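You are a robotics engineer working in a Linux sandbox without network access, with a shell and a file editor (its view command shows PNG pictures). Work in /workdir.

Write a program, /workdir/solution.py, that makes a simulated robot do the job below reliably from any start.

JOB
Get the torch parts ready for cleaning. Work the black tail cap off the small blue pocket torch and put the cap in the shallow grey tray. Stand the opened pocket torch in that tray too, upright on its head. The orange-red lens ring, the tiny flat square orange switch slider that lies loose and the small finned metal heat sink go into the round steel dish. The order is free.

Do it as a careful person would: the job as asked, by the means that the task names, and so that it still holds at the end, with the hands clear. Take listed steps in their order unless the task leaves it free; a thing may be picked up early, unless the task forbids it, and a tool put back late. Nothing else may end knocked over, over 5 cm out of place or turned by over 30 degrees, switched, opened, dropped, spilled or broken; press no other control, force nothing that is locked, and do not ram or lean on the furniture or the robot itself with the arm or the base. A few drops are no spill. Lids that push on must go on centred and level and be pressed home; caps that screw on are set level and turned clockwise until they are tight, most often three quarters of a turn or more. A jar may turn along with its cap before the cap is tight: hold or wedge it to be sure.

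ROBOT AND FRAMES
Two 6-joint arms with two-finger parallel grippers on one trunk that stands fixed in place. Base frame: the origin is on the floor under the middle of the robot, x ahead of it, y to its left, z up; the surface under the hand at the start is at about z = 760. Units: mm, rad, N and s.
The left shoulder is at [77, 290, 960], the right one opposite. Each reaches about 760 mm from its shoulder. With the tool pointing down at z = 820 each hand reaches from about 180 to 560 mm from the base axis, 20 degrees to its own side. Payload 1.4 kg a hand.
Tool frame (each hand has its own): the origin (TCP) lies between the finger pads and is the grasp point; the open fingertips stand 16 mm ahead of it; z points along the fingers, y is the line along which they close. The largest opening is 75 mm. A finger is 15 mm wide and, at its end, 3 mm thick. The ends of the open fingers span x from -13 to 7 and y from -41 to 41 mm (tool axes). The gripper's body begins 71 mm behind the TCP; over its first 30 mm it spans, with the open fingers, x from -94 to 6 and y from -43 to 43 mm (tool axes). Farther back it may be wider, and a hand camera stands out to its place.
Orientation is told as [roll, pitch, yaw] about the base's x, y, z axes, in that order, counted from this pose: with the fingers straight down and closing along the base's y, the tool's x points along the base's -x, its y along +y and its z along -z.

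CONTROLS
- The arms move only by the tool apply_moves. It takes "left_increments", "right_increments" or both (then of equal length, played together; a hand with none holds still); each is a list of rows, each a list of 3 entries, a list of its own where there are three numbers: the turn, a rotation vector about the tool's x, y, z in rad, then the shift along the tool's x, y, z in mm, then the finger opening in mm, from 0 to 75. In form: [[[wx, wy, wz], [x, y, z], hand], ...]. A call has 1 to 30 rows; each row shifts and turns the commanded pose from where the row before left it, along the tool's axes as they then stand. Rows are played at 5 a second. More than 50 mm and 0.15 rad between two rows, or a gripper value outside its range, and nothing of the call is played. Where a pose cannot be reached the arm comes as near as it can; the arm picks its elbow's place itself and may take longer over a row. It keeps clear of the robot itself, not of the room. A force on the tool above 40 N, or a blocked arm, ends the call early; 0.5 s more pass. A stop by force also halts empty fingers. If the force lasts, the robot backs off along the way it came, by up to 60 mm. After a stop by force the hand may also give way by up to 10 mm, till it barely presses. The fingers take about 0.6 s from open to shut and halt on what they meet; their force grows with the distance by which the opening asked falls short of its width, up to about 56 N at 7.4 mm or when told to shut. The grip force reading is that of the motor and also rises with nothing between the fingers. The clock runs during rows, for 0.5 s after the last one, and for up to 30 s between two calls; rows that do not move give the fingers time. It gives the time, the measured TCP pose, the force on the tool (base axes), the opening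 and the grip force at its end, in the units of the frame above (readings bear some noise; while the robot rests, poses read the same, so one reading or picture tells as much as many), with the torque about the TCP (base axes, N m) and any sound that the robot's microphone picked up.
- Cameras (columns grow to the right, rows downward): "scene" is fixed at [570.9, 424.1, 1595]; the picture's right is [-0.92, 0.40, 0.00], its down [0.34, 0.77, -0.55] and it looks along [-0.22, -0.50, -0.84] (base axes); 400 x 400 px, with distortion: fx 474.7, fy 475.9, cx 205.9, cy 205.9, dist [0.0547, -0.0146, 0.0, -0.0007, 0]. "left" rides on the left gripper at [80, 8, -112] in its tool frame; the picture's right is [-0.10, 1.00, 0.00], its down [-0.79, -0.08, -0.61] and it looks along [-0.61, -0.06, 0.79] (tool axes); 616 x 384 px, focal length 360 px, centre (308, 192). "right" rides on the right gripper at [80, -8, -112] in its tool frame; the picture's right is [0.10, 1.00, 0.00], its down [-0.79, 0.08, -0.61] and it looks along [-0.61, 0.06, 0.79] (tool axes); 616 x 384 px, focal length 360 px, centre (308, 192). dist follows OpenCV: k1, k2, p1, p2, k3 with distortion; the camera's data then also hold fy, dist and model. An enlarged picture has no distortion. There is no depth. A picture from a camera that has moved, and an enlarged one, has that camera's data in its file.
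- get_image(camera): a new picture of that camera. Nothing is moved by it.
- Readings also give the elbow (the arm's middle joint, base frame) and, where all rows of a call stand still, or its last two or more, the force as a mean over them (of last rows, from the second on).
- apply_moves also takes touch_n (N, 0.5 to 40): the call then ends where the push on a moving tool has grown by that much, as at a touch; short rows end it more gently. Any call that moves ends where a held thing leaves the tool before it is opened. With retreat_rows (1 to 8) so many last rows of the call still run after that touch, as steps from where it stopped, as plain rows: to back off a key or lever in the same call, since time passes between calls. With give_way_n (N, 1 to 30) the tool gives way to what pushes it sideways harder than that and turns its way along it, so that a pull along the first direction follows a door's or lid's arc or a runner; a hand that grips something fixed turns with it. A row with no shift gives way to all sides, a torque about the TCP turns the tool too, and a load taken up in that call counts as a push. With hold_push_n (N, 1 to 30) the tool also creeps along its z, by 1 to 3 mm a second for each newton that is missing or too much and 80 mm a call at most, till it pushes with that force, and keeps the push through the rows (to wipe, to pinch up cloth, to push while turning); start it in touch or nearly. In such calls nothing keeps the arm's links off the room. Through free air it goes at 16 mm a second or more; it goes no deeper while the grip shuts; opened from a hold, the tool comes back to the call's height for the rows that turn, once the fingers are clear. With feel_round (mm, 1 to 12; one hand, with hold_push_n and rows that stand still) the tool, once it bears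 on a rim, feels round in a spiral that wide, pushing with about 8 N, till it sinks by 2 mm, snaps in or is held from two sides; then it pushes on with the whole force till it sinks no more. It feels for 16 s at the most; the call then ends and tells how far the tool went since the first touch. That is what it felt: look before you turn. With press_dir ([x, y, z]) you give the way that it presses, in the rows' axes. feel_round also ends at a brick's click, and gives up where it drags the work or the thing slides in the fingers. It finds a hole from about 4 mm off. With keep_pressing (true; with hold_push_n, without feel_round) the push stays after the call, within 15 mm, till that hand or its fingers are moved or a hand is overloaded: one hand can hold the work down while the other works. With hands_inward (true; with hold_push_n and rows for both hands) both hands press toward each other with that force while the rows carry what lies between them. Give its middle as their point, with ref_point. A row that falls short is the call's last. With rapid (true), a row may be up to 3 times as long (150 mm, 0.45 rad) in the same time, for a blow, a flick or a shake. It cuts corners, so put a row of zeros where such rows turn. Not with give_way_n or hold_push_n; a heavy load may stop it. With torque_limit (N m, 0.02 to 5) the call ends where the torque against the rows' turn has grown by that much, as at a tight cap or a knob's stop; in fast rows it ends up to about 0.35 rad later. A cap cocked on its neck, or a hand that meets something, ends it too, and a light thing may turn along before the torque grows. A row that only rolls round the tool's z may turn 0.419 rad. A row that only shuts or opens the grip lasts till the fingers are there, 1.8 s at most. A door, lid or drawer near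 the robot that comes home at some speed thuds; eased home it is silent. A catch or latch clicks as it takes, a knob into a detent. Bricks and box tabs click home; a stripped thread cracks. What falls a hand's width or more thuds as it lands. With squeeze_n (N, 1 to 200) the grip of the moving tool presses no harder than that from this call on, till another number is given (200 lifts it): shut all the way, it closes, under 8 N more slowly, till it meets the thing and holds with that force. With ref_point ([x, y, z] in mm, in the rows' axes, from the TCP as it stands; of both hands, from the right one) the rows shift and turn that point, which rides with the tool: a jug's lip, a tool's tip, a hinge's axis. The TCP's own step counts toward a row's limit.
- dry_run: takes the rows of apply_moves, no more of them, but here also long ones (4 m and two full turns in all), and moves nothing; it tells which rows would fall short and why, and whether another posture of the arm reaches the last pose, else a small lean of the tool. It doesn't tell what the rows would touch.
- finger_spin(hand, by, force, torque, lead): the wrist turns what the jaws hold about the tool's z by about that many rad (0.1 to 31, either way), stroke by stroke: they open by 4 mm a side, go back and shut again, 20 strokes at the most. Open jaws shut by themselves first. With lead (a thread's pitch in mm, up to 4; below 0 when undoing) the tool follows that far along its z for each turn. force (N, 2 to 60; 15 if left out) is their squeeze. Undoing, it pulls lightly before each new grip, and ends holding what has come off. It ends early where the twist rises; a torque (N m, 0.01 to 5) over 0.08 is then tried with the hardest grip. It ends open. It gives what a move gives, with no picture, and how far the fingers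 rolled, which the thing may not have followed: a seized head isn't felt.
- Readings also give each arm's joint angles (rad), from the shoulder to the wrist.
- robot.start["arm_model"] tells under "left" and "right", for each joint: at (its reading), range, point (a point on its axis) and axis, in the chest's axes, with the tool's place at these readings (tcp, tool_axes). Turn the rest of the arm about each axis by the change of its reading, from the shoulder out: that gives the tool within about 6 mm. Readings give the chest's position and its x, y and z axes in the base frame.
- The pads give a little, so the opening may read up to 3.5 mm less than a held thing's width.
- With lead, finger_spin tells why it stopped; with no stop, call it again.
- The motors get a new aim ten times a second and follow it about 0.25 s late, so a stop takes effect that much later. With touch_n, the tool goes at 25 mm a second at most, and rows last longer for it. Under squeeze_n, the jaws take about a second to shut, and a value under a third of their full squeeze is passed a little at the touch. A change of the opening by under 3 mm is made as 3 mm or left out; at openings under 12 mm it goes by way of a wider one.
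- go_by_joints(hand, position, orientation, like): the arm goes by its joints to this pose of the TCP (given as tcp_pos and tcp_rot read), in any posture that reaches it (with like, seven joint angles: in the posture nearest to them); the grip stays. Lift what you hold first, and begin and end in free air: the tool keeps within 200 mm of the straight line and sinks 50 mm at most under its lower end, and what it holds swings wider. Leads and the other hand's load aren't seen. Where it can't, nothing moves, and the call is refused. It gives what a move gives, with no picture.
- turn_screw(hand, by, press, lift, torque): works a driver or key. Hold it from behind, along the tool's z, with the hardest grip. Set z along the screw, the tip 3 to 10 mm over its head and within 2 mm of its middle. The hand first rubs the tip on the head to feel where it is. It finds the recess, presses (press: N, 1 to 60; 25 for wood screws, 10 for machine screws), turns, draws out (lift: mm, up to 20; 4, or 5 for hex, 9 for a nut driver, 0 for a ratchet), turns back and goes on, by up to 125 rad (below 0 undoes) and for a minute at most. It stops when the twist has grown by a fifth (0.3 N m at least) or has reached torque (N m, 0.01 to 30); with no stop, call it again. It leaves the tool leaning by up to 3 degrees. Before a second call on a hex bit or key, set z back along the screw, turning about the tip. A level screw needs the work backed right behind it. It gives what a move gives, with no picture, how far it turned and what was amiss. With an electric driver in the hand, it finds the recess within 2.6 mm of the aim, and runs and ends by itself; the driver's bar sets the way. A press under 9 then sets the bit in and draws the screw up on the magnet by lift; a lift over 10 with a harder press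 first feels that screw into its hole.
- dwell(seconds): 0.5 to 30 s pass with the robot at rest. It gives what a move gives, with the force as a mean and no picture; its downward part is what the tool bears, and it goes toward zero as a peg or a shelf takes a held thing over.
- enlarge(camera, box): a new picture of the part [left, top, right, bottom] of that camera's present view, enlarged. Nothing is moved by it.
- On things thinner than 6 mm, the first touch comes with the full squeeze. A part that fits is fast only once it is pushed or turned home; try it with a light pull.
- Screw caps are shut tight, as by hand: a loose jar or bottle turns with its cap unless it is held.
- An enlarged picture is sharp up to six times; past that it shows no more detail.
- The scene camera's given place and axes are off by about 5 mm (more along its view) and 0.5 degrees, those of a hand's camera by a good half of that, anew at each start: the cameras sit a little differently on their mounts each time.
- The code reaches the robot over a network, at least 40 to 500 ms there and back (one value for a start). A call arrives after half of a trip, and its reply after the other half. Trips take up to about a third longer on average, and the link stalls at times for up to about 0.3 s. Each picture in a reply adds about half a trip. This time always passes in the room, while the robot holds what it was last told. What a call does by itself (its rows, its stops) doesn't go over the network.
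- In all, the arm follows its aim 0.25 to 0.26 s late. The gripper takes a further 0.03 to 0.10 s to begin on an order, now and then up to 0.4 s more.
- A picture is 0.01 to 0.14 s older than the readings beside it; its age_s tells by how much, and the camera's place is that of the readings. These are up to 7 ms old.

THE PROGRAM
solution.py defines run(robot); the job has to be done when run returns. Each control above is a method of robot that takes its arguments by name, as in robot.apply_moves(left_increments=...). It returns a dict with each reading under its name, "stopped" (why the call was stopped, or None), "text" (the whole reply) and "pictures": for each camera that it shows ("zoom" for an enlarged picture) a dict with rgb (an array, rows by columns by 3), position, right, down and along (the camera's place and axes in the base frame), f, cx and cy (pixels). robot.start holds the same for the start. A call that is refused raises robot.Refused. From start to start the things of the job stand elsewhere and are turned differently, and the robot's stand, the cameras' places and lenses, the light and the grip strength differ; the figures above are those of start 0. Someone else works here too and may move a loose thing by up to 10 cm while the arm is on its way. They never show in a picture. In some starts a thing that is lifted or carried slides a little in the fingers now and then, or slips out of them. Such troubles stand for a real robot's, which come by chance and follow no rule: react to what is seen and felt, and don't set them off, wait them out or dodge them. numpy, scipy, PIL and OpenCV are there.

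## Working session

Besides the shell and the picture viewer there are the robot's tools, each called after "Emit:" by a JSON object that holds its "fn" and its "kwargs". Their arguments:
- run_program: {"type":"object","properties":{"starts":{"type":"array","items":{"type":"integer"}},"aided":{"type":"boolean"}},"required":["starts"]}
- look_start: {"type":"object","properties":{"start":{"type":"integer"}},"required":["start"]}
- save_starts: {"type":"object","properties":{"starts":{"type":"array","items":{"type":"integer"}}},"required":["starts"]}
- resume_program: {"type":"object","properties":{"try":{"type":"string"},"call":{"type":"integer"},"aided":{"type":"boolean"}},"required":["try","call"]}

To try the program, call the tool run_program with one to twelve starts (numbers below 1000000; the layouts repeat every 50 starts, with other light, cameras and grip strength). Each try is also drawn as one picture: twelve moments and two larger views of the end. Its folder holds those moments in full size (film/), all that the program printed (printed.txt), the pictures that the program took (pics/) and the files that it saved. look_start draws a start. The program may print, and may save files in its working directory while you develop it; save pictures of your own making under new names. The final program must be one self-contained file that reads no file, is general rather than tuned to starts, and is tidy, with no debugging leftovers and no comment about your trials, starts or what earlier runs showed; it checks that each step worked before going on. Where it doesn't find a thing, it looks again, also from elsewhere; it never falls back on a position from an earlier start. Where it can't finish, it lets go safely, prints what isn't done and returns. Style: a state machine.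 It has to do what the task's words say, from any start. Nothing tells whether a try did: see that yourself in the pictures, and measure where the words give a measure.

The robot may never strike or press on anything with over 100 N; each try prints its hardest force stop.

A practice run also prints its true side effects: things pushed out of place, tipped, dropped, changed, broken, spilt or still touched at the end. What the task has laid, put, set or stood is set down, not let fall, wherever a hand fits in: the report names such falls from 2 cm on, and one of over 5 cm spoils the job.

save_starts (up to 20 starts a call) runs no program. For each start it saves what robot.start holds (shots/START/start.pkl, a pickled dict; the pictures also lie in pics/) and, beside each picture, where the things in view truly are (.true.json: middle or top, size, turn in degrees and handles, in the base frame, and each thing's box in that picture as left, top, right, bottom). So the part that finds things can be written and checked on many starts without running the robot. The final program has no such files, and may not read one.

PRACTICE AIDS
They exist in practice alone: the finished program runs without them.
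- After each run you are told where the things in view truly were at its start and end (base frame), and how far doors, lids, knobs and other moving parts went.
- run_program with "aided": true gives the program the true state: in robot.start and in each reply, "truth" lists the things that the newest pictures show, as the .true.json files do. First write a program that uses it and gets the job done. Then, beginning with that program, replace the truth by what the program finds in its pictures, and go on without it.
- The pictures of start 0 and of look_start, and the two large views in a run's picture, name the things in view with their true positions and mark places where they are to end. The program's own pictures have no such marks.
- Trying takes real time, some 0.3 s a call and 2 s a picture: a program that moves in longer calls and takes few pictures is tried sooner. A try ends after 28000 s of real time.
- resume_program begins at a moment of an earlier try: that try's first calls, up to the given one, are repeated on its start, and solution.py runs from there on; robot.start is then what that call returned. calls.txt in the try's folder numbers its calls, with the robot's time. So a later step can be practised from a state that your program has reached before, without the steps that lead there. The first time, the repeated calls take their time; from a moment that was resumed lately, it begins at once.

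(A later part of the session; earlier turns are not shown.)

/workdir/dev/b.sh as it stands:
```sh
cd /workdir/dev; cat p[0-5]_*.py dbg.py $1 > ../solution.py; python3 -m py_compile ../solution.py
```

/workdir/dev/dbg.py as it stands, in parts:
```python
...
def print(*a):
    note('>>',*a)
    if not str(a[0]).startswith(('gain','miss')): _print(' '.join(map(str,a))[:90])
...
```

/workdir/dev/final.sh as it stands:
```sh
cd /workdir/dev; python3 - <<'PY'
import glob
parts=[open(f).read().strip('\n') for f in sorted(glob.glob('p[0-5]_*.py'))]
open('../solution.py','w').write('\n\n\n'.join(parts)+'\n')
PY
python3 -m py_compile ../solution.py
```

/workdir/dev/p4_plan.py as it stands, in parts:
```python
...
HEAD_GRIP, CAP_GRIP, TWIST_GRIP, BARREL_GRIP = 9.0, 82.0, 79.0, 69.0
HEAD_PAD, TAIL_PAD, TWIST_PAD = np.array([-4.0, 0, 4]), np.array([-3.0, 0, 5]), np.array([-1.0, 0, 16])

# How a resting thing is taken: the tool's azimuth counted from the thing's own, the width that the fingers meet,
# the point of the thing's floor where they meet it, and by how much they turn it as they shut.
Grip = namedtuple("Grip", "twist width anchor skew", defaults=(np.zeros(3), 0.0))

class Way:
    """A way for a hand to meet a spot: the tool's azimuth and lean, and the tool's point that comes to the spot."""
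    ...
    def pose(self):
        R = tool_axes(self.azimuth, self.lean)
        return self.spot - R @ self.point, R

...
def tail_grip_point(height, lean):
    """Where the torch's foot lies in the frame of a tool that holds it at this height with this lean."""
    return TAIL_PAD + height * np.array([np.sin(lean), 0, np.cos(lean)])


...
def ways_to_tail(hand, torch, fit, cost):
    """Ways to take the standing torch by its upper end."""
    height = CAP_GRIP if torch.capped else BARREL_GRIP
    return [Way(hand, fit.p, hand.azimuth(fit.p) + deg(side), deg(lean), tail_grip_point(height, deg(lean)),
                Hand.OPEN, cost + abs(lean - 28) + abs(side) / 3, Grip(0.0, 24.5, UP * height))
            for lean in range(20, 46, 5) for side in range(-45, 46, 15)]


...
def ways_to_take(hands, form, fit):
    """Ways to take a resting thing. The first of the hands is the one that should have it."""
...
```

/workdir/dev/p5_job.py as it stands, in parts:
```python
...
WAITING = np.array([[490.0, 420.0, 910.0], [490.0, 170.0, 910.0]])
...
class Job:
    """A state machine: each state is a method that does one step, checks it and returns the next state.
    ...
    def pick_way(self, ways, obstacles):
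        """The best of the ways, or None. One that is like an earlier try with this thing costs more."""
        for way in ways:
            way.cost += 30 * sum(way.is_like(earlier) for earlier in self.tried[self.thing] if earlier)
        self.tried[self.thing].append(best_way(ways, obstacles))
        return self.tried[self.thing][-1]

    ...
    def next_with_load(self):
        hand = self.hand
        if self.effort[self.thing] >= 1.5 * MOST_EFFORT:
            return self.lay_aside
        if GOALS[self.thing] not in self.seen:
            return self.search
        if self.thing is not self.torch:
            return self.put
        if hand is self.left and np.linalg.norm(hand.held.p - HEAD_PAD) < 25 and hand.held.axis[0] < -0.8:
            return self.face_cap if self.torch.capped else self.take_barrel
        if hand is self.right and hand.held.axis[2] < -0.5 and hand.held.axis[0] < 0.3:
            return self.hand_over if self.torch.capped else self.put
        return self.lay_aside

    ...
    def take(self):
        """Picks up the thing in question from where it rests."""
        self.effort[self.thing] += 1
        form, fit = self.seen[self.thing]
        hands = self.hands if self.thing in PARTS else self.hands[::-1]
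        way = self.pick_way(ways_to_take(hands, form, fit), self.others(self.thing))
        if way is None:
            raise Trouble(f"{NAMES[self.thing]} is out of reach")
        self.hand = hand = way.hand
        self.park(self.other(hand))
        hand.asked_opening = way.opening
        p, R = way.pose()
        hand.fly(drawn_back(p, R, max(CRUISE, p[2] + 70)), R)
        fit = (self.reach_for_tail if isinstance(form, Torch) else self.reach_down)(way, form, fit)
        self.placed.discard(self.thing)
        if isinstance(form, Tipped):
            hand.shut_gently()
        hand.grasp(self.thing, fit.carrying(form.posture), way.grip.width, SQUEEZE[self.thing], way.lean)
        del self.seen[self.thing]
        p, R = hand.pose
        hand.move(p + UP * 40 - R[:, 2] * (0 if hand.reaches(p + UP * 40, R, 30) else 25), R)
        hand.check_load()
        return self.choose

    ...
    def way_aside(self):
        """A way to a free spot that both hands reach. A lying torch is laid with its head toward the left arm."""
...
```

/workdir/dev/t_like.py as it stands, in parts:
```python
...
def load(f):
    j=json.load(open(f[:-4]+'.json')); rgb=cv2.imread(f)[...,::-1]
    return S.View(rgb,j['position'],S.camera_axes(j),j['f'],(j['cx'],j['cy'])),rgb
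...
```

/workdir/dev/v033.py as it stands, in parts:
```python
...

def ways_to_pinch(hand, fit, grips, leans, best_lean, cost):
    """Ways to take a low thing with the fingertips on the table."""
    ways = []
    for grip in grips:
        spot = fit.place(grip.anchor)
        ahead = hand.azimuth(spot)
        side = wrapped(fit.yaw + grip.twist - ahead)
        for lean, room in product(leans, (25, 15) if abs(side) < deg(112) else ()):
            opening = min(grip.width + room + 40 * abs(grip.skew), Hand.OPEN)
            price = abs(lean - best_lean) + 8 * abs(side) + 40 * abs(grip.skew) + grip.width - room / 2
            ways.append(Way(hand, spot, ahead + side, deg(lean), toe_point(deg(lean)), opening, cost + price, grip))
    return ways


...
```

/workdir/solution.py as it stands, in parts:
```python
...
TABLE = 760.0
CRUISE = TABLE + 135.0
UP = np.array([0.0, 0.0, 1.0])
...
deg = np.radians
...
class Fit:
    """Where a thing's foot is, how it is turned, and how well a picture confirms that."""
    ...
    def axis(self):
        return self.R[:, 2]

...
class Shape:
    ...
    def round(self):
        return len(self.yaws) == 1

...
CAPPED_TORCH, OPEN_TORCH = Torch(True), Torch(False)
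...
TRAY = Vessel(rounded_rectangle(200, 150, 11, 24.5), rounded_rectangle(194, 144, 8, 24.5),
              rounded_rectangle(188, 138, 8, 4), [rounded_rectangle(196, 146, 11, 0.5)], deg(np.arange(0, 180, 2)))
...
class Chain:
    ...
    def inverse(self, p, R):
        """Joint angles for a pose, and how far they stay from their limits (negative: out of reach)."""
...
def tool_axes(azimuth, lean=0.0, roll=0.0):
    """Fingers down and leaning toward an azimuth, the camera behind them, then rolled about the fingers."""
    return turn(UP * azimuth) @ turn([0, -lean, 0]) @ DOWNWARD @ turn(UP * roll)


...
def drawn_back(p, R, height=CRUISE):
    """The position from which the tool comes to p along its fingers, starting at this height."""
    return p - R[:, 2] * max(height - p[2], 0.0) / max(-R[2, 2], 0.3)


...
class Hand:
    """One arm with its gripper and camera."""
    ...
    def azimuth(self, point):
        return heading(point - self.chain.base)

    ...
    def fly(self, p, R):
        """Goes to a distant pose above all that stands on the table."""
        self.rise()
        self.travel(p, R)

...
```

```bash
cd /workdir/dev && cat p1_view.py
```

```text
# ---------------------------------------------------------------- pictures

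class View:
    """A colour-balanced picture with its pinhole camera and the pixels that may be used."""

    def __init__(self, rgb, eye, axes, f, centre, usable=None):
        self.eye, self.axes, self.f, self.centre = np.asarray(eye, float), axes, f, np.asarray(centre, float)
        self.usable = np.ones(rgb.shape[:2], bool) if usable is None else usable
        self.rgb = self.balanced(rgb.astype(np.float32))
        r, g, b = cv2.split(cv2.GaussianBlur(self.rgb, (0, 0), 0.8))
        grey = (r + g + b) / 3
        self.channels = {"orange": r - g, "blue": b - r, "dark": -25 * np.log(grey + 15),
                         "any": 50 * np.log(grey + 15)}
        self.grey = grey
        redness, blueness = (r - g) / (r + g + 30), (b - r) / (b + r + 15)
        self.colours = {"orange": (redness > 0.11) & (r - g > 1.2 * (g - b)) & self.usable,
                        "blue": (blueness > 0.2) & (blueness < 0.62) & (b > 1.2 * g) & (g > r) & self.usable,
                        "dark": (grey < 52) & (blueness < 0.25) & self.usable}

    def balanced(self, rgb):
        """Scales the colours so that the light table top is a neutral grey of fixed brightness."""
        pixels = rgb[::3, ::3][self.usable[::3, ::3]]
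        if len(pixels) < 20:
            return rgb
        light = pixels.min(axis=1)
        low, high = np.percentile(light, [60, 90])
        white = np.median(pixels[(light >= low) & (light <= high)], axis=0) + 1
        return rgb * np.float32(160 / white)

    def project(self, points):
        seen = (np.asarray(points, float) - self.eye) @ self.axes
        return self.f * seen[..., :2] / np.maximum(seen[..., 2:], 1.0) + self.centre - 0.5

    def ray(self, pixel):
        xy = (np.asarray(pixel, float) + 0.5 - self.centre) / self.f
        return np.concatenate([xy, np.ones_like(xy[..., :1])], axis=-1) @ self.axes.T

    def at_height(self, pixel, z):
        ray = self.ray(pixel)
        return self.eye + ray * ((z - self.eye[2]) / np.minimum(ray[..., 2:], -1e-3))

    def pixels_per_mm(self, point):
        return self.f / max((np.asarray(point) - self.eye) @ self.axes[:, 2], 1.0)

    @staticmethod
    def sample(image, pixels):
        return ndimage.map_coordinates(image, [pixels[..., 1], pixels[..., 0]], order=1, cval=0.0)

    def shows(self, pixels):
        return ndimage.map_coordinates(self.usable, [pixels[..., 1], pixels[..., 0]], order=0, cval=False)

    def hide(self, shape, fit):
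        """Takes a known thing out of all further searches."""
        pixels = self.project(fit.place(shape.hull + 4 * unit(shape.hull - shape.middle)))
        self.usable = cv2.fillConvexPoly(np.uint8(self.usable), cv2.convexHull(np.int32(pixels)), 0) > 0
        self.colours = {name: pixels & self.usable for name, pixels in self.colours.items()}

    def find_edges(self, pixels, outward, channel, reach):
        """Offset and strength of the best edge within reach of each pixel, along its outward normal."""
        steps = np.arange(-int(reach) - 2, int(reach) + 3)
        line = pixels[:, None] + steps[None, :, None] * outward[:, None]
        sideways = (outward[:, ::-1] * [1, -1])[:, None]
        profile = sum(self.sample(self.channels[channel], line + k * sideways) for k in (-1.5, 0, 1.5)) / 3
        drop = profile[:, :-2] - profile[:, 2:]
        if channel == "any":
            drop = np.abs(drop)
        shown = self.shows(line)
        drop = drop * (shown[:, :-2] & shown[:, 2:])
        left, middle, right = drop[:, :-2], drop[:, 1:-1], drop[:, 2:]
        peaks = np.where((middle >= left) & (middle >= right), middle, 0)
        best = np.argmax(np.sqrt(np.maximum(peaks, 0)) * np.exp(-0.5 * (steps[2:-2] / reach) ** 2), axis=1)
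        a, b, c = (m[np.arange(len(best)), best] for m in (left, middle, right))
        offset = steps[2:-2][best] + np.clip(0.5 * (c - a) / np.maximum(2 * b - a - c, 1e-6), -0.5, 0.5)
        strength = np.clip((peaks[np.arange(len(best)), best] - 3) / 7, 0, 1)
        return offset, strength, shown[:, len(steps) // 2]


def camera_axes(picture):
    return Rotation.from_matrix(np.array([picture["right"], picture["down"], picture["along"]]).T).as_matrix()


# ---------------------------------------------------------------- shapes

def along_polygon(corners, spacing):
    """Evenly spread points on a closed polygon, with their tangents."""
    sides = np.roll(corners, -1, axis=0) - corners
    ends = np.r_[0, np.cumsum(np.linalg.norm(sides, axis=1))]
    places = np.arange(spacing / 2, ends[-1], spacing)
    side = np.searchsorted(ends, places) - 1
    tangents = unit(sides[side])
    return corners[side] + tangents * (places - ends[side])[:, None], tangents


class Shape:
    """A thing's form over its foot: the points of its hull, the channel that shows it and its distinct yaws."""

    def __init__(self, hull, channel, yaws=(0.0,)):
        self.hull, self.channel, self.yaws = np.vstack(hull), channel, yaws
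        self.top = self.hull[:, 2].max()
        self.radius = float(np.linalg.norm(self.hull[:, :2], axis=1).max())
        self.middle = UP * self.top / 2
        self.thing, self.posture = self, Fit(np.zeros(3))

    @property
    def round(self):
        return len(self.yaws) == 1

    def gaps(self, points):
        """How far the points stay clear of the thing."""
        return np.maximum(np.hypot(points[:, 0], points[:, 1]) - self.radius,
                          np.abs(points[:, 2] - self.top / 2) - self.top / 2)


class Solid(Shape):
    """A convex thing, seen by its silhouette."""

    def __init__(self, hull, channel, spacing, yaws=(0.0,)):
        super().__init__(hull, channel, yaws)
        self.spacing = spacing

    def silhouette(self, eye):
        seen = (self.hull - eye) @ swing(UP, self.middle - eye)
        order = cv2.convexHull(np.float32(1000 * seen[:, :2] / np.maximum(seen[:, 2:], 1.0)), returnPoints=False)
        return self.hull[order[:, 0]]

    def outline(self, eye):
        """Stretches of visible edge: (channel, points, tangents, directions to the outer side)."""
        points, tangents = along_polygon(self.silhouette(eye), self.spacing)
        return [(self.channel, points, tangents, unit(points - self.middle))]

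    def patches(self, eye):
        """Convex point sets to paint in this order, each with whether it has the thing's colour."""
        return [(self.hull, True)]


class Ring(Solid):
    """An open ring: the silhouette, and the rim of the hole."""

    def __init__(self, outer, inner, height):
        super().__init__([circle(outer - 0.6, 0), circle(outer, 0.55 * height), circle(outer - 0.4, height)],
                         "orange", 2.0)
        self.hole = circle(inner, height)

    def outline(self, eye):
        near = self.hole[unit(self.hole[:, :2]) @ unit(eye[:2]) > 0.3]
        return super().outline(eye) + [("orange", near, unit(np.cross(UP, near)), -unit(near * [1, 1, 0]))]

    def patches(self, eye):
        fall = (self.hole - eye) * self.hole[0, 2] / max(eye[2] - self.hole[0, 2], 1.0) * [0.7, 0.7, 0]
        lens = np.vstack([self.hole, self.hole - fall])
        inside = np.hypot(*lens[:, :2].T) < np.hypot(*self.hole[0, :2]) + 0.01
        inside &= np.hypot(*(lens + fall.mean(axis=0))[:, :2].T) < np.hypot(*self.hole[0, :2]) + 0.5
        return [(self.hull, True)] + ([(lens[inside], False)] if inside.sum() > 2 else [])


class Torch(Shape):
    """The pocket torch, as a profile turned about its axis: z runs from its head to its tail."""

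    HEIGHTS = np.array([0.0, 12.0, 18.5, 32.0, 75.9, 76.0, 92.0])
    RADII = np.array([17.5, 17.2, 17.2, 11.8, 12.0, 12.35, 12.35])
    BLUE_FROM, BARREL_END, CAP_END, BORE = 12.0, 76.0, 92.0, 8.25

    def __init__(self, capped):
        self.rings = [circle(r, z, 24) for z, r in zip(self.HEIGHTS, self.RADII)]
        super().__init__(self.rings if capped else self.rings[:-1], "blue")
        self.capped, self.middle = capped, UP * 42.0

    def width(self, z):
        return np.interp(z, self.HEIGHTS, self.RADII)

    def crosses(self, points, directions, low, high):
        """Whether rays from these points pass through the torch between two heights."""
        path = points[:, None] + directions[:, None] * np.arange(1.5, 110, 1.5)[None, :, None]
        z = path[..., 2]
        return ((z > low) & (z < high) & (np.hypot(path[..., 0], path[..., 1]) < self.width(z) - 0.25)).any(axis=1)

    def flanks(self, eye, low, high):
        z = np.arange(low, high, 1.5)
        r, slope = self.width(z), self.width(z + 0.05) * 10 - self.width(z - 0.05) * 10
        cosine = (r - slope * (z - eye[2])) / max(np.hypot(*eye[:2]), 1e-6)
        z, r, slope, cosine = (np.tile(v[np.abs(cosine) < 1], 2) for v in (z, r, slope, cosine))
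        azimuth = heading(eye) + np.arccos(cosine) * np.repeat([1, -1], len(z) // 2)
        outward = np.c_[np.cos(azimuth), np.sin(azimuth), np.zeros(len(z))]
        return outward * r[:, None] + UP * z[:, None], unit(outward * slope[:, None] + UP), outward

    def hoop(self, z, radius, outer_side):
        points = circle(radius, z, 60)
        outward = unit(points * [1, 1, 0])
        return points, np.cross(UP, outward), outward * outer_side[0] + UP * outer_side[1]

    def outline(self, eye):
        low, high = self.BLUE_FROM, self.BARREL_END
        parts = [("blue", self.flanks(eye, low + 1, high - 1), (low, high)),
                 ("blue", self.hoop(low, self.width(low), (0, -1)), None),
                 ("blue", self.hoop(self.HEIGHTS[2], self.RADII[2], (1, 0)), (0, self.top))]
        if self.capped:
            parts += [("blue", self.hoop(high, self.RADII[-1], (0, 1)), None),
                      ("dark", self.flanks(eye, high + 1.5, self.top - 1), (0, self.top)),
                      ("dark", self.hoop(self.top - 0.3, self.RADII[-1] - 0.3, (0, 1)), (0, self.top))]
        else:
            parts += [("blue", self.hoop(high, self.width(high - 1), (0, 1)), (0, self.top))]
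        stretches = []
        for channel, (points, tangents, outward), backdrop in parts:
            sight = unit(points - eye)
            keep = ~self.crosses(points, -sight, 0, self.top)
            if backdrop:
                keep &= ~self.crosses(points, sight, *backdrop)
            else:
                keep &= np.sum(unit(points * [1, 1, 0]) * sight, axis=1) < -0.15
            stretches.append((channel, points[keep], tangents[keep], outward[keep]))
        if not self.capped and eye[2] > high + 0.3 * np.hypot(*eye[:2]):
            stretches.append(("dark", *self.hoop(high, self.BORE, (1, 0))))
        return stretches

    def patches(self, eye):
        bands = [(np.vstack(self.rings[i:i + 2]), 0 < i < 4) for i in (0, 1, 2, 3) + ((5,) if self.capped else ())]
        if not self.capped:
            bands.append((circle(self.BORE, self.top, 24), False))
        return bands if eye[2] > self.middle[2] else bands[::-1]


class Vessel(Solid):
    """A dish or tray, seen by the two edges of its rim, the edge of its floor and its silhouette."""

    grain = 1.2

    def __init__(self, outer, inner, floor, wall, yaws):
        super().__init__([outer] + wall, "any", 3.0, yaws)
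        self.floor, self.mouth = floor[0, 2], inner
        self.rims = [along_polygon(rim, self.spacing) for rim in (outer, inner)]
        self.floor_edge = along_polygon(floor, self.spacing)

    def holds(self, points):
        """How far inside the mouth these points lie, seen from above."""
        inward = np.cross(UP, unit(np.roll(self.mouth, -1, axis=0) - self.mouth))
        return (points @ inward.T - np.sum(self.mouth * inward, axis=1)).min(axis=-1)

    def gaps(self, points):
        return np.maximum(np.abs(self.holds(points) + 1.5) - 1.5, points[:, 2] - self.top)

    def outline(self, eye):
        points, tangents = self.floor_edge
        open_to_view = self.holds(points + (eye - points) * (self.top - self.floor) / (eye[2] - self.floor)) > 0
        wall, along = along_polygon(self.silhouette(eye), self.spacing)
        low = wall[:, 2] < self.top - 3
        edges = self.rims + [(points[open_to_view], tangents[open_to_view]), (wall[low], along[low])]
        return [("any", points, tangents, unit(points - self.middle)) for points, tangents in edges]


class HeatSink(Shape):
    """A plate with upright fins that run along its y."""

    SIZE, FINS, FIN, PLATE = np.array([22.0, 20.0, 13.0]), 7, 1.1, 2.5
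    grain = 0.3

    def __init__(self):
        x, y, z = self.SIZE * [0.5, 0.5, 1]
        super().__init__([[a, b, c] for a in (-x, x) for b in (-y, y) for c in (0, z)], "any",
                         deg(np.arange(0, 180, 4)))
        self.fins = np.linspace(-1, 1, self.FINS) * (x - self.FIN / 2)
        flanks = np.add.outer(self.fins, [-self.FIN / 2, self.FIN / 2]).ravel()

        def border(*corners):
            return list(zip(corners, corners[1:] + corners[:1]))

        self.faces = [(UP, [([a, -y, z], [a, y, z]) for a in flanks]),
                      (-UP, border([-x, -y, 0], [x, -y, 0], [x, y, 0], [-x, y, 0]))]
        for s in (-1, 1):
            end = [([a, s * y, self.PLATE], [a, s * y, z]) for a in flanks]
            end += border([-x, s * y, 0], [x, s * y, 0], [x, s * y, self.PLATE], [-x, s * y, self.PLATE])
            side = border([s * x, -y, 0], [s * x, y, 0], [s * x, y, z], [s * x, -y, z])
            self.faces += [([0, s, 0], end), ([s, 0, 0], side)]

    def gap_ends(self, eye):
        """The fins' upright edges, as far down as they show over the fin in front."""
        _, y, z = self.SIZE * [0.5, 0.5, 1]
        depth = min((self.fins[1] - self.fins[0] - self.FIN) * (eye[2] - z) / (abs(eye[0]) + 1), 4.0)
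        return [([a, b, z - depth], [a, b, z]) for a in self.fins for b in (-y, y) if depth > 0 and eye[1] / b < 2]

    def outline(self, eye):
        lines = [(a, b, 3 * abs(unit(eye)[0])) for a, b in np.array(self.gap_ends(eye))]
        for normal, edges in self.faces:
            facing = unit(eye - edges[0][0]) @ normal
            lines += [(a, b, min(1.5 * facing, 1)) for a, b in np.array(edges) if facing > 0.06]
        stretches = []
        for a, b, density in lines:
            count = int(np.linalg.norm(b - a) * density) + 1
            points = a + np.outer((np.arange(count) + 0.5) / count, b - a)
            tangents = np.tile(unit(b - a), (count, 1))
            stretches.append((points, tangents, np.cross(tangents, eye - points)))
        return [("any", *map(np.vstack, zip(*stretches)))]


class Tipped(Shape):
    """A thing that has been turned over by a rotation vector (in degrees). Its foot is under its middle."""

    def __init__(self, thing, rotation, yaws):
        R = turn(deg(rotation))
        posture = Fit(np.r_[-(R @ thing.middle)[:2], -(thing.hull @ R[2]).min()], R)
        super().__init__([posture.place(thing.hull)], thing.channel, deg(yaws))
        self.thing, self.posture = thing, posture

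    @property
    def grain(self):
< truncated lines 305-312 >
...))]

    def patches(self, eye):
        return [(self.posture.place(points), coloured)
                for points, coloured in self.thing.patches(self.posture.local(eye))]


class Fingertips:
    """The ends of both fingers, in the tool frame, at a given opening."""

    END, CORNER = 16.0, 5.0
    EDGE = np.array([[CORNER, 5.0, 4.0], [CORNER, 2.9, END - 0.8], [CORNER, 1.8, END], [CORNER, 0, END - 0.8],
                     [CORNER - 11, 0, END - 0.8]])

    def __init__(self, opening):
        self.opening = opening

    def outline(self, eye):
        points, tangents = along_polygon(self.EDGE, 0.4)
        keep = np.abs(tangents @ unit(self.EDGE[0] - self.EDGE[-1])) < 0.999
        points, tangents = points[keep], tangents[keep]
        outward = points - self.EDGE.mean(axis=0)
        return [("dark", (points + [0, self.opening / 2, 0]) * side, tangents * side, outward * side)
                for side in ([1, 1, 1], [1, -1, 1])]


SLIDER = Solid([rounded_rectangle(14, 9, 0.8, 0.3), rounded_rectangle(14, 9, 0.8, 2.7)], "orange", 0.7,
               deg([0, 45, 90, 135]))
CAP = Solid([circle(12.35, 0.3), circle(12.35, 15.7)], "dark", 1.0)
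RING = Ring(25.0, 22.0, 11.0)
CAPPED_TORCH, OPEN_TORCH = Torch(True), Torch(False)
HEAT_SINK = HeatSink()
DISH = Vessel(circle(49.3, 40.5), circle(47.3, 40.5), circle(20, 5.5),
              [circle(47.3, 28), circle(43.7, 16), circle(32.3, 6), circle(20, 0)], [0.0])
TRAY = Vessel(rounded_rectangle(200, 150, 11, 24.5), rounded_rectangle(194, 144, 8, 24.5),
              rounded_rectangle(188, 138, 8, 4), [rounded_rectangle(196, 146, 11, 0.5)], deg(np.arange(0, 180, 2)))

# The forms in which each thing can rest, the usual one first.
FORMS = {thing: [thing] for thing in (SLIDER, CAP, RING, CAPPED_TORCH, OPEN_TORCH, HEAT_SINK, DISH, TRAY)}
FORMS[CAP].append(Tipped(CAP, [0, 90, 0], range(0, 180, 20)))
FORMS[CAPPED_TORCH].append(Tipped(CAPPED_TORCH, [0, 94, 0], range(0, 360, 12)))
FORMS[OPEN_TORCH].append(Tipped(OPEN_TORCH, [0, 95, 0], range(0, 360, 12)))
FORMS[HEAT_SINK] += [Tipped(HEAT_SINK, rotation, range(0, span, 4))
                     for rotation, span in (([90, 0, 0], 360), ([0, 90, 0], 360), ([0, 180, 0], 180))]


# ---------------------------------------------------------------- fitting shapes to pictures

def edge_residuals(view, shape, fit, reach):
    """For the shape's outline: how far the picture's edges lie off, how clear they are, and the Jacobian."""
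    found = []
    for channel, points, tangents, outward in shape.outline(fit.local(view.eye)):
        if len(points) == 0:
            continue
        places = fit.place(points)
        pixels = view.project(places)
        normal = unit(view.project(fit.place(points + 0.1 * tangents)) - pixels)[:, ::-1] * [1, -1]
        side = np.sum(normal * (view.project(fit.place(points + 0.1 * outward)) - pixels), axis=1)
        normal *= np.where(side < 0, -1, 1)[:, None]
        offset, strength, shown = view.find_edges(pixels, normal, channel, reach)
        seen = (places - view.eye) @ view.axes
        depth = np.maximum(seen[:, 2:], 1.0)
        slope = np.c_[normal, -np.sum(normal * seen[:, :2], axis=1, keepdims=True) / depth] @ view.axes.T
        slope *= view.f / depth
        found.append((offset, strength, shown, np.c_[slope, np.cross(places - fit.p, slope)]))
    return [np.concatenate(column) for column in zip(*found)]


def refine(view, shape, guess, spread, reach_mm=4.0, prior=None):
    """Fits the shape's outline to the picture's edges.

    spread says how far the pose may lie from the prior: along x, y, z (mm), and about them (rad).
    """
    prior = prior or guess
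    fit, stiffness = Fit(guess.p, guess.R), np.diag(1 / np.square(spread))
    scale = view.pixels_per_mm(guess.p)
    tolerance = max(1.0, 0.3 * scale)
    for reach in np.geomspace(max(reach_mm * scale, 3), 2 * tolerance + 1, 8):
        offset, strength, shown, jacobian = edge_residuals(view, shape, fit, reach)
        away = np.r_[fit.p - prior.p, turn_vector(fit.R @ prior.R.T)]
        step = np.zeros(6)
        for _ in range(4):
            weight = strength / (1 + ((offset - jacobian @ step) / (0.3 * reach)) ** 2)
            weight *= 30 / len(offset) / (0.12 * reach) ** 2
            step = np.linalg.solve(jacobian.T * weight @ jacobian + stiffness,
                                   jacobian.T * weight @ offset - stiffness @ away)
        fit = Fit(fit.p + step[:3], turn(step[3:]) @ fit.R)
    offset, strength, shown, _ = edge_residuals(view, shape, fit, 2 * tolerance + 1)
    agreeing = (strength > 0.2) & (np.abs(offset) < 1.3 * tolerance)
    return Fit(fit.p, fit.R, agreeing[shown].sum() / max(shown.sum(), 1), shown.mean())


def painted(view, shape, fit):
    """The pixels where the shape's colour should show."""
    mask = np.zeros(view.usable.shape, np.uint8)
    for points, coloured in shape.patches(fit.local(view.eye)):
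        hull = cv2.convexHull(np.int32(np.clip(view.project(fit.place(points)), -4000, 4000) * 8))
        cv2.fillConvexPoly(mask, hull, int(coloured), shift=3)
    return mask > 0


def colour_match(view, shape, fit):
    """Overlap, from 0 to 1, of the shape's colour as expected and as seen in and round it."""
    expected = painted(view, shape, fit) & view.usable
    margin = 2 * int(3 * min(view.pixels_per_mm(fit.p), 10)) + 3
    around = cv2.dilate(expected.astype(np.uint8), np.ones((margin, margin), np.uint8)) > 0
    seen = view.colours[shape.channel] & around
    return (seen & expected).sum() / max((seen | expected).sum(), 1)


def moved_to_pixel(view, shape, fit, pixel, on_table):
    """The fit shifted, over the table or across the view, so that its middle shows at the pixel."""
    middle = fit.place(shape.middle)
    if on_table:
        place = view.at_height(pixel, middle[2])
    else:
        place = view.eye + unit(view.ray(pixel)) * np.linalg.norm(middle - view.eye)
    return Fit(fit.p + place - middle, fit.R)


def centred_on_colour(view, shape, fit, within_mm, on_table):
    """The fit shifted to where its painted shape covers most of its colour."""
    expected = painted(view, shape, fit)
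    rows, columns = np.nonzero(expected)
    if len(rows) < 4:
        return fit
    reach = int(min(within_mm * view.pixels_per_mm(fit.p), 150)) + 1
    evidence = np.pad(np.float32(view.colours[shape.channel]) - np.float32(0.4) * view.usable, reach)
    top, bottom, left, right = rows.min(), rows.max() + 1, columns.min(), columns.max() + 1
    score = cv2.matchTemplate(evidence[top:bottom + 2 * reach, left:right + 2 * reach],
                              np.float32(expected[top:bottom, left:right]), cv2.TM_CCORR)
    shift = np.array(cv2.minMaxLoc(score)[3]) - reach
    return moved_to_pixel(view, shape, fit, view.project(fit.place(shape.middle)) + shift, on_table)


def find_coloured(view, shape, guess, spread, within_mm, on_table=True):
    """The best fit of a coloured thing near the guess, or None."""
    count, _, stats, middles = cv2.connectedComponentsWithStats(np.uint8(view.colours[shape.channel]))
    seeds = [guess]
    for i in 1 + np.argsort(-stats[1:count, cv2.CC_STAT_AREA])[:40]:
        seed = moved_to_pixel(view, shape, guess, middles[i], on_table)
        if np.linalg.norm(seed.p - guess.p) < within_mm and min(np.linalg.norm(seed.p - s.p) for s in seeds) > 6:
            if 0.15 < stats[i, cv2.CC_STAT_AREA] / max(painted(view, shape, seed).sum(), 1) < 4:
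                seeds.append(seed)
    best, best_score = None, 0.0
    for seed in seeds:
        starts = [centred_on_colour(view, shape, Fit(seed.p, seed.R @ turn(UP * yaw)), 20, on_table)
                  for yaw in shape.yaws]
        matches = np.array([colour_match(view, shape, start) for start in starts])
        for start in (starts[i] for i in np.argsort(-matches)[:5] if matches[i] > 0.2):
            fit = refine(view, shape, start, spread, min(5.0, shape.radius / 3))
            fit = refine(view, shape, fit, spread, min(2.0, shape.radius / 6), start)
            match = colour_match(view, shape, fit)
            plausible = min(match + 0.15, fit.support, fit.shown) > 0.38
            fit.support = (fit.support + match) / 2
            score = fit.support * min(fit.shown + 0.4, 1)
            if plausible and fit.support > 0.46 and score > best_score:
                best, best_score = fit, score
    return best


def find_by_edges(view, shape, guess, spread):
    """The best fit of a thing's outline close to the guess, however little of its colour shows, or None."""
    seeds = [Fit(guess.p + view.axes[:, :2] @ shift, guess.R) for shift in product((-10, 0, 10), repeat=2)]
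    fit = best_fit(refine(view, shape, refine(view, shape, seed, spread, 6.0, guess), spread, 2.0, guess)
                   for seed in seeds)
    return fit if min(fit.support, fit.shown) > 0.5 else None


class Plan:
    """A picture laid out on a frame's xy plane, with the direction of its edges (as a doubled angle)."""

    def __init__(self, view, frame, half, grain):
        self.frame, self.low, self.grain, self.eye = frame, -np.broadcast_to(half, 2), grain, view.eye
        x, y = np.meshgrid(*(np.arange(low, -low, grain) for low in self.low))
        places = frame.place(np.dstack([x, y, np.zeros_like(x)]))
        self.pixels = pixels = view.project(places)
        scale = view.pixels_per_mm(frame.p) * grain
        image = view.sample(cv2.GaussianBlur(view.channels["any"], (0, 0), max(0.4 * scale - 0.4, 0.1)), pixels)
        shown = view.shows(pixels) & ((places - view.eye) @ view.axes[:, 2] > 1)
        self.shown = np.float32(cv2.erode(np.uint8(shown), np.ones((5, 5), np.uint8)))
        gx, gy = (cv2.Sobel(image, cv2.CV_32F, *order) / 8 for order in ((1, 0), (0, 1)))
        faint = float(1.6 * np.clip(scale, 0.33, 1.0)) ** 2
        self.steepness = np.hypot(gx, gy) * self.shown
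        self.field = np.dstack([gx * gx - gy * gy, 2 * gx * gy]) * (self.shown / (gx * gx + gy * gy + faint))[..., None]

    def place(self, cell):
        return self.frame.place(np.r_[self.low + np.asarray(cell, float) * self.grain, 0])

    def cast(self, points):
        """Where points in space show in the plan, in cells."""
        eye = self.frame.local(self.eye)
        sight = self.frame.local(points) - eye
        return ((eye - sight * eye[2] / sight[:, 2:])[:, :2] - self.low) / self.grain

    def match(self, shape, fit, within_mm, unseen_cost):
        """The shift in the plane at which the edges agree best with the fit's outline, and how well they do."""
        points, tangents = (np.vstack([stretch[k] for stretch in shape.outline(fit.local(self.eye))]) for k in (1, 2))
        cells = self.cast(fit.place(points))
        across = unit(self.cast(fit.place(points + 0.1 * tangents)) - cells) @ [1j, -1]
        cells = np.round(cells).astype(int)
        corner = cells.min(axis=0)
        if any(np.ptp(cells, axis=0) >= self.shown.shape[::-1]):
            return np.zeros(3), 0.0
        columns, rows = (cells - corner).T
        pattern = np.zeros((rows.max() + 1, columns.max() + 1, 3), np.float32)
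        np.add.at(pattern, (rows, columns), np.c_[(across ** 2).real, (across ** 2).imag, np.ones(len(rows))])
        pattern /= np.maximum(pattern[..., 2:], 1)
        shown = cv2.matchTemplate(self.shown, pattern[..., 2].copy(), cv2.TM_CCORR)
        score = cv2.matchTemplate(self.field, pattern[..., :2].copy(), cv2.TM_CCORR)
        score /= shown + unseen_cost * (pattern[..., 2].sum() - shown)
        near_x, near_y = (np.abs(np.arange(count) - zero) * self.grain <= reach
                          for count, zero, reach in zip(score.shape[::-1], corner, np.broadcast_to(within_mm, 2)))
        _, top, _, cell = cv2.minMaxLoc(score, np.uint8(np.outer(near_y, near_x)))
        return self.frame.R[:, :2] @ (cell - corner) * self.grain, top


def find_outlined(view, shape, guess, within_mm, yaws, unseen_cost):
    """The best match of a thing's edges on the table near the guess; its support tells how good that is."""
    plan = Plan(view, Fit(guess.p + UP * shape.top), within_mm + shape.radius + 25, shape.grain)
    fits = []
    for yaw in yaws:
        shift, score = plan.match(shape, Fit(guess.p, turn(UP * yaw)), within_mm, unseen_cost)
        fits.append(Fit(guess.p + shift, turn(UP * yaw), score))
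    return best_fit(fits)


def plan_across(view, shape, fit, within_mm):
    """The picture round a thing, laid out square to the line of sight."""
    middle = fit.place(shape.middle)
    return Plan(view, Fit(middle, swing(UP, view.eye - middle)), within_mm + 1.3 * shape.radius + 5, shape.grain)


def find_by_size(view, shape, guess, within_mm, height_doubt):
    """Matches of a thing's edges near the line of sight to the guess, at several distances, the likeliest first."""
    plan, found = plan_across(view, shape, guess, within_mm), []
    for share, yaw in product(np.geomspace(1 / 1.2, 1.2, 13), [0] if shape.round else deg(np.arange(-10, 11, 5))):
        fit = Fit(guess.p + (plan.frame.p - view.eye) * (share - 1), guess.R @ turn(UP * yaw))
        shift, fit.support = plan.match(shape, fit, within_mm, 0.1)
        fit.p += shift * share
        found.append((fit.support / share - 0.01 * ((fit.p - guess.p)[2] / (1 + 1.5 * height_doubt)) ** 2, fit))
    return [fit for _, fit in sorted(found, key=lambda item: -item[0])]


def settled(view, shape, seed):
    """A rough match of a thing's edges, fitted closely and judged anew."""
    spread = [30, 30, 30, 0.06, 0.06, 0.01]
    fit = refine(view, shape, refine(view, shape, seed, spread, 6.0), spread, 2.0, seed)
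    if min(fit.support, fit.shown) < 0.33:
        return Fit(fit.p, fit.R)
    return Fit(fit.p, fit.R, plan_across(view, shape, fit, 5).match(shape, fit, shape.grain, 0.1)[1])


def locate(view, shape, guess, within_mm, height_doubt, known=False):
    """A thing that rests on a level surface near the guess, or None.

    Of a known thing the yaw is about right already, and a small part in view is enough.
    """
    if shape.channel != "any":
        spread = [30, 30, height_doubt, 0.008 * height_doubt, 0.008 * height_doubt, 0.5]
        return find_coloured(view, shape, Fit(guess.p, turn(UP * guess.yaw)), spread, np.linalg.norm(within_mm))
    if not known:
        fit = find_outlined(view, shape, guess, within_mm, shape.yaws, 0.4)
        if flat_distance(fit.p, guess.p) > 30:
            fit = find_outlined(view, shape, fit, 45, shape.yaws, 0.4)
    elif shape is TRAY:
        fit = best_fit(find_outlined(view, shape, Fit(guess.p + UP * z), within_mm,
                                     guess.yaw + deg(np.arange(-10, 11, 2)), 0.1)
                       for z in height_doubt * np.linspace(-3, 3, 5))
    else:
        seeds = find_by_size(view, shape, guess, within_mm, height_doubt)
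        fit = best_fit(settled(view, shape, seed) for seed in seeds[:5]) if shape is DISH else seeds[0]
    return fit if fit.support > (0.55 if known and shape is DISH else 0.44) else None
```

```bash
cd /workdir && ls runs | tr '\n' ' ' | cut -c1-1500; ls runs/034_start40; cat runs/034_start40/printed.txt; cat dev/dbg.py | head -80
```

```text
003_start0 004_start0 005_start0 006_start0 007_start0 008_start0 009_start0 010_start0 010_start1 010_start10 010_start11 010_start2 010_start3 010_start4 010_start5 010_start6 010_start7 010_start8 010_start9 011_start3 012_start0 013_start0 014_start1 014_start2 014_start3 014_start4 014_start5 014_start6 015_start1 015_start6 015_start8 016_start1 016_start10 016_start4 016_start5 016_start6 016_start7 016_start8 016_start9 017_start11 017_start12 017_start13 017_start14 017_start15 017_start16 017_start17 017_start18 017_start19 017_start20 018_start15 018_start17 018_start18 018_start19 019_start15 019_start19 019_start21 019_start22 019_start23 019_start24 019_start25 019_start26 020_start21 020_start22 020_start23 020_start24 020_start25 020_start26 021_start11 021_start2 021_start27 021_start28 021_start29 021_start3 022_start11 022_start2 022_start27 022_start28 022_start29 022_start3 023_start2 023_start21 023_start22 023_start23 024_start21 024_start22 024_start23 024_start24 024_start25 025_start21 025_start22 025_start26 026_start50 026_start51 026_start54 026_start55 026_start56 026_start57 026_start58 026_start59 026_start60 026_start62 026_start63 026_start64 027_start30 027_start31 027_start32 027_start33 027_start34 027_start35 027_start36 027_start37 027_start38 027_start39 028_start113 028_start115 028_start117 028_start118 028_start119 028_start120 028_start121 028_start122 028_start123 028_start124 028_start129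 028_start37 030_start120 032_start119 033_
calls.txt
film
film.png
pics
printed.txt
solution.py
take: the pocket torch is out of reach
take: the pocket torch is out of reach
take: the pocket torch is out of reach
take: the pocket torch is out of reach
take: the pocket torch is out of reach
take: the pocket torch is out of reach
not done: the pocket torch is not opened, and it and its cap are not in the tray


# ======== DEV ONLY
import pickle,os,sys
np.set_printoptions(precision=1,suppress=True,linewidth=200)
LOG=[];_call=Rig.call;OUT=open('trace.txt','w');_print=print
def note(*a): _print(len(LOG),*a,file=OUT,flush=True)
def print(*a):
    note('>>',*a)
    if not str(a[0]).startswith(('gain','miss')): _print(' '.join(map(str,a))[:90])
def call(self,control,**k):
    r=_call(self,control,**k);LOG.append((control,k,{a:b for a,b in r.items() if a!='pictures'}))
    if 'left_tcp_pos' in r:
        extra=[l for l in r['text'].split('\n') if not l.startswith(('left','right','chest','clock'))]
        for h in ('left','right'):
            if h+'_increments' in k: note('   ',h[0],len(k[h+'_increments']),np.array(r[h+'_tcp_pos']),'F',r[h+'_force'],'op',r[h+'_opening'],r[h+'_grasp_force'],r['clock'],'push' if 'hold_push_n' in k else '',extra or '')
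    return r
Rig.call=call
def draw(view,items,g=.7):
    im=(255*np.clip(view.rgb[:,:,::-1]/230,0,1)**g).astype(np.uint8).copy()
    e=cv2.morphologyEx(np.uint8(view.usable),cv2.MORPH_GRADIENT,np.ones((2,2),np.uint8))>0; im[e]=(0,120,0)
    for shape,fit in items:
        if fit is None: continue
        for ch,P,T,O in shape.outline(fit.local(view.eye)):
            for u in view.project(fit.place(P)):
                cv2.circle(im,tuple(np.int32(np.clip(u,-5000,5000)*8).tolist()),5,{'blue':(0,255,255),'dark':(255,0,255)}.get(ch,(0,255,0)),-1,shift=3)
    return im
os.makedirs('dbg',exist_ok=True);DEPTH=[0]
def spy(fn):
    def w(view,shape,guess,*a,**k):
        DEPTH[0]+=1
        try: f=fn(view,shape,guess,*a,**k)
        finally: DEPTH[0]-=1
        if DEPTH[0]==0:
            fi=FORMS[shape.thing].index(shape);n=NAMES[shape.thing].split()[-1]+(str(fi) if fi else '');base=f'dbg/{len(LOG):03d}_{n}'
            note(' see',n,None if f is None else (f.p,'d',f.p-guess.p,np.degrees(f.axis)[:2],round(np.degrees(f.yaw)),round(float(f.support),2)))
            cv2.imwrite(base+'.jpg',draw(view,[(shape,f)]))
            if view.rgb.shape[1]<=616 or f is None or isinstance(shape.thing,Torch):
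                pickle.dump((np.uint8(np.clip(view.rgb,0,255)),view.eye,view.axes,view.f,view.centre,view.usable,(NAMES[shape.thing],fi),(guess.p,guess.R),a,k,fn.__name__,f and (f.p,f.R)),open(base+'.pkl','wb'))
        return f
    return w
locate,find_coloured=spy(locate),spy(find_coloured)
_best=best_way
def best_way(ways,obs):
    w=_best(ways,obs)
    if w: note(' way',w.hand.side,w.spot,'az',round(np.degrees(w.azimuth)),round(np.degrees(w.azimuth-w.hand.azimuth(w.spot))),'lean',round(np.degrees(w.lean)),'op %.0f'%w.opening,'gap %.0f'%w.clearance(obs),w.grip and (round(w.grip.width),round(np.degrees(w.grip.skew))))
    return w
_hc,_sd=cap_darkness,shows_in_dish
def cap_darkness(view,pose):
    r=_hc(view,pose);note(' capdark %.2f'%r);return r
def shows_in_dish(view,part,dish):
    r=_sd(view,part,dish);note(' indish',NAMES[part],r);base=f'dbg/{len(LOG):03d}_indish';cv2.imwrite(base+'.jpg',draw(view,[(DISH,dish)]))
    pickle.dump((np.uint8(np.clip(view.rgb,0,255)),view.eye,view.axes,view.f,view.centre,view.usable,(NAMES[part],0),(dish.p,dish.R),(),{},'indish',None),open(base+'.pkl','wb'));return r
def wrap(name):
    fn=getattr(Job,name)
    def w(self):
        note('==',name,NAMES[self.thing][4:]);return fn(self)
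    w.__name__=name;setattr(Job,name,w)
for n in 'prepare survey search take hand_over face_cap twist_cap pull_cap take_barrel put lay_aside recover finish'.split(): wrap(n)
_run=run
def run(robot):
    try: _run(robot)
    finally: pickle.dump(LOG,open('log.pkl','wb'))
```

```bash
cd /workdir/dev && python3 - <<'E'
import re
s=open('p4_plan.py').read()
s=s.replace('''HEAD_PAD, TAIL_PAD, TWIST_PAD = np.array([-4.0, 0, 4]), np.array([-3.0, 0, 5]), np.array([-1.0, 0, 16])
''','''HEAD_PAD, TAIL_PAD, TWIST_PAD = np.array([-4.0, 0, 4]), np.array([-3.0, 0, 5]), np.array([-1.0, 0, 16])

# A tool that leans more reaches farther, but sees little of the table and cannot hand the torch over.
FLAT_LEAN = deg(46)
''')
s=s.replace('''    return [Way(hand, fit.p, hand.azimuth(fit.p) + deg(side), deg(lean), tail_grip_point(height, deg(lean)),
                Hand.OPEN, cost + abs(lean - 28) + abs(side) / 3, Grip(0.0, 24.5, UP * height))
            for lean in range(20, 46, 5) for side in range(-45, 46, 15)]
''','''    return [Way(hand, fit.p, hand.azimuth(fit.p) + deg(side), deg(lean), tail_grip_point(height, deg(lean)), Hand.OPEN,
                cost + abs(lean - 28) + abs(side) / 3 + 100 * (deg(lean) > FLAT_LEAN), Grip(0.0, 24.5, UP * height))
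            for lean in range(20, 66, 5) for side in range(-45, 46, 15)]
''')
open('p4_plan.py','w').write(s)
s=open('p5_job.py').read()
s=s.replace('''        if hand is self.right and hand.held.axis[2] < -0.5 and hand.held.axis[0] < 0.3:
''','''        if hand is self.right and hand.held.axis[2] < -0.5 and hand.held.axis[0] < 0.3 and hand.load_lean < FLAT_LEAN:
''')
s=s.replace('''        hand.fly(drawn_back(p, R, max(CRUISE, p[2] + 70)), R)
        fit = (self''','''        hand.fly(drawn_back(p, R, max(CRUISE, p[2] + 70)), tool_axes(way.azimuth, min(way.lean, FLAT_LEAN)))
        fit = (self''')
open('p5_job.py','w').write(s)
E
sh final.sh
cat > t_far.py <<'E'
import sys,pickle,json,time; sys.path.insert(0,'/workdir')
from solution import *
class R: start=pickle.load(open('/workdir/shots/40/start.pkl','rb')); Refused=KeyError
for y in range(-450,401,100):
  row=[]
  for x in range(600,781,20):
    j=Job(R); j.edge=360; fit=Fit([x,y,TABLE])
    w=j.pick_way(ways_to_take(j.hands[::-1],CAPPED_TORCH,fit),[])
    if w is None: row.append('   --    '); continue
    p,R_=w.pose(); h=j.hand=w.hand
    ok=h.chain.inverse(drawn_back(p,R_,max(CRUISE,p[2]+70)),tool_axes(w.azimuth,min(w.lean,FLAT_LEAN)))[1]>0.05
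    h.load,h.held,h.load_width,h.load_lean=CAPPED_TORCH,Fit(R_.T@(fit.p-p),R_.T),24,w.lean
    j.seen[TRAY]=TRAY,Fit([400,-400,TABLE])
    nx=j.next_with_load().__name__[0]
    a=j.way_aside() if nx=='l' else 1
    pk=all(h.chain.inverse(pl*h.mirror,tool_axes(h.azimuth(pl*h.mirror),w.lean))[1]>0 for pl in WAITING)
    row.append('%s%2d%s%s%s%s '%(h.side[0],round(np.degrees(w.lean)),nx,'.' if ok else 'V','.' if a else 'A','.' if pk else 'P')+' ')
  print('%5d'%y,*row)
E
python3 t_far.py
```

```text
 -450 r30h...   r35h...   r40h...   r45h...   r45h...   r45h...   r60l...   r60l...   r65l...      --    
 -350 r30h...   r30h...   r35h...   r40h...   r45h...   r45h...   r55l...   r65l...   r65l...   r65l...  
 -250 r30h...   r30h...   r35h...   r40h...   r45h...   r45h...   r55l...   r65l...   r65l...   r65l...  
 -150 r30h...   r35h...   r40h...   r45h...   r45h...   r45h...   r60l...   r60l...   r65l...      --    
  -50 r40h...   r45h...   r45h...   r45h...   r60l...   r65l...   r65l...   r65l...      --        --    
   50 r45h...   r45h...   r60l...   r65l...   r65l...   l65l...   l65l...   l65l...      --        --    
  150 l30l...   l35l...   l40l...   l45l...   l45l...   l45l...   l60l...   l60l...   l65l...      --    
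  250 l30l...   l30l...   l35l...   l40l...   l45l...   l45l...   l55l...   l65l...   l65l...   l65l...  
  350 l30l...   l30l...   l35l...   l40l...   l45l...   l45l...   l55l...   l65l...   l65l...   l65l...  
```

```bash
cd /workdir/dev && python3 - <<'E'
s=open('p4_plan.py').read()
a=s.index("    return [Way(hand, fit.p, hand.azimuth(fit.p) + deg(side), deg(lean), tail_grip_point(height, deg(lean)), Hand.OPEN,")
b=s.index("def ways_to_pinch")
s=s[:a]+'''    prices = {lean: abs(lean - 28) if deg(lean) < FLAT_LEAN else 5 * lean - 130 for lean in range(20, 66, 5)}
    return [Way(hand, fit.p, hand.azimuth(fit.p) + deg(side), deg(lean), tail_grip_point(height, deg(lean)),
                Hand.OPEN, cost + price + abs(side) / 3, Grip(0.0, 24.5, UP * height))
            for lean, price in prices.items() for side in range(-45, 46, 15)]


'''+s[b:]
open('p4_plan.py','w').write(s)
E
sh final.sh; python3 t_far.py; sh b.sh
```

```text
 -450 r30h...   r35h...   r40h...   r45h...   r45h...   r45h...   r55l...   r60l...   r65l...      --    
 -350 r30h...   r30h...   r35h...   r40h...   r45h...   r45h...   r50l...   r55l...   r65l...   r65l...  
 -250 r30h...   r30h...   r35h...   r40h...   r45h...   r45h...   r50l...   r55l...   r65l...   r65l...  
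 -150 r30h...   r35h...   r40h...   r45h...   r45h...   r45h...   r55l...   r60l...   r65l...      --    
  -50 r40h...   r45h...   r45h...   r45h...   r55l...   r60l...   r65l...   r65l...      --        --    
   50 r45h...   r45h...   l45l...   r60l...   r65l...   l60l...   l65l...   l65l...      --        --    
  150 l30l...   l35l...   l40l...   l45l...   l45l...   l45l...   l55l...   l60l...   l65l...      --    
  250 l30l...   l30l...   l35l...   l40l...   l45l...   l45l...   l50l...   l55l...   l65l...   l65l...  
  350 l30l...   l30l...   l35l...   l40l...   l45l...   l45l...   l50l...   l55l...   l65l...   l65l...  
```

Emit:
{"fn": "run_program", "kwargs": {"starts": [40], "aided": false}}

```text
start 40: the program ran to its end; ended at 402 s after 314 calls; force stops 0; side effects: none; picture: runs/036_start40/film.png
truly, at the start (base frame, mm): pocket torch middle [666.0, 17.0, 798.0], turned 131.0 degrees; parts tray top [566.0, -296.0, 764.0], turned 56.0 degrees; lens ring middle [491.0, 57.0, 765.0], turned -33.0 degrees; steel dish middle [661.0, 194.0, 781.0], turned -102.0 degrees; switch cap middle [424.0, 225.0, 761.0], turned 94.0 degrees; used heat sink middle [542.0, 160.0, 766.0], turned -61.0 degrees; parts tray middle [566.0, -296.0, 772.0], turned 56.0 degrees; torch tail cap middle [666.0, 17.0, 844.0], turned 131.0 degrees
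truly, at the end (base frame, mm): pocket torch middle [596.0, -265.0, 802.0], turned 114.0 degrees; parts tray top [566.0, -296.0, 764.0], turned 56.0 degrees; lens ring middle [660.0, 191.0, 784.0], turned -19.0 degrees; steel dish middle [666.0, 193.0, 781.0], turned -101.0 degrees; switch cap middle [687.0, 187.0, 768.0], turned 74.0 degrees; used heat sink middle [679.0, 190.0, 776.0], turned -10.0 degrees; torch tail cap middle [538.0, -336.0, 772.0], turned 97.0 degrees; parts tray middle [566.0, -296.0, 772.0], turned 56.0 degrees
truly, parts that move: volume knob turns from 0 (shut) to 270 (open) degrees: 70 at the start, 70 to 70 on the way, 70 at the end; bass knob turns from -135 (shut) to 135 (open) degrees: -0 at the start, -0 to -0 on the way, -0 at the end; treble knob turns from -135 (shut) to 135 (open) degrees: 50 at the start, 50 to 50 on the way, 50 at the end; red clip jaw turns from 0 (shut) to 14 (open) degrees: -0 at the start, -0 to -0 on the way, -0 at the end; small black clip jaw turns from 0 (shut) to 14 (open) degrees: -0 at the start, -0 to -0 on the way, -0 at the end; pocket torch switch slides from 0 (shut) to 6 (open) mm: -0 at the start, -0 to -0 on the way, -0 at the end; cell tester sliding contact slides from 0 (shut) to 12 (open) mm: 0 at the start, 0 to 0 on the way, 0 at the end
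```

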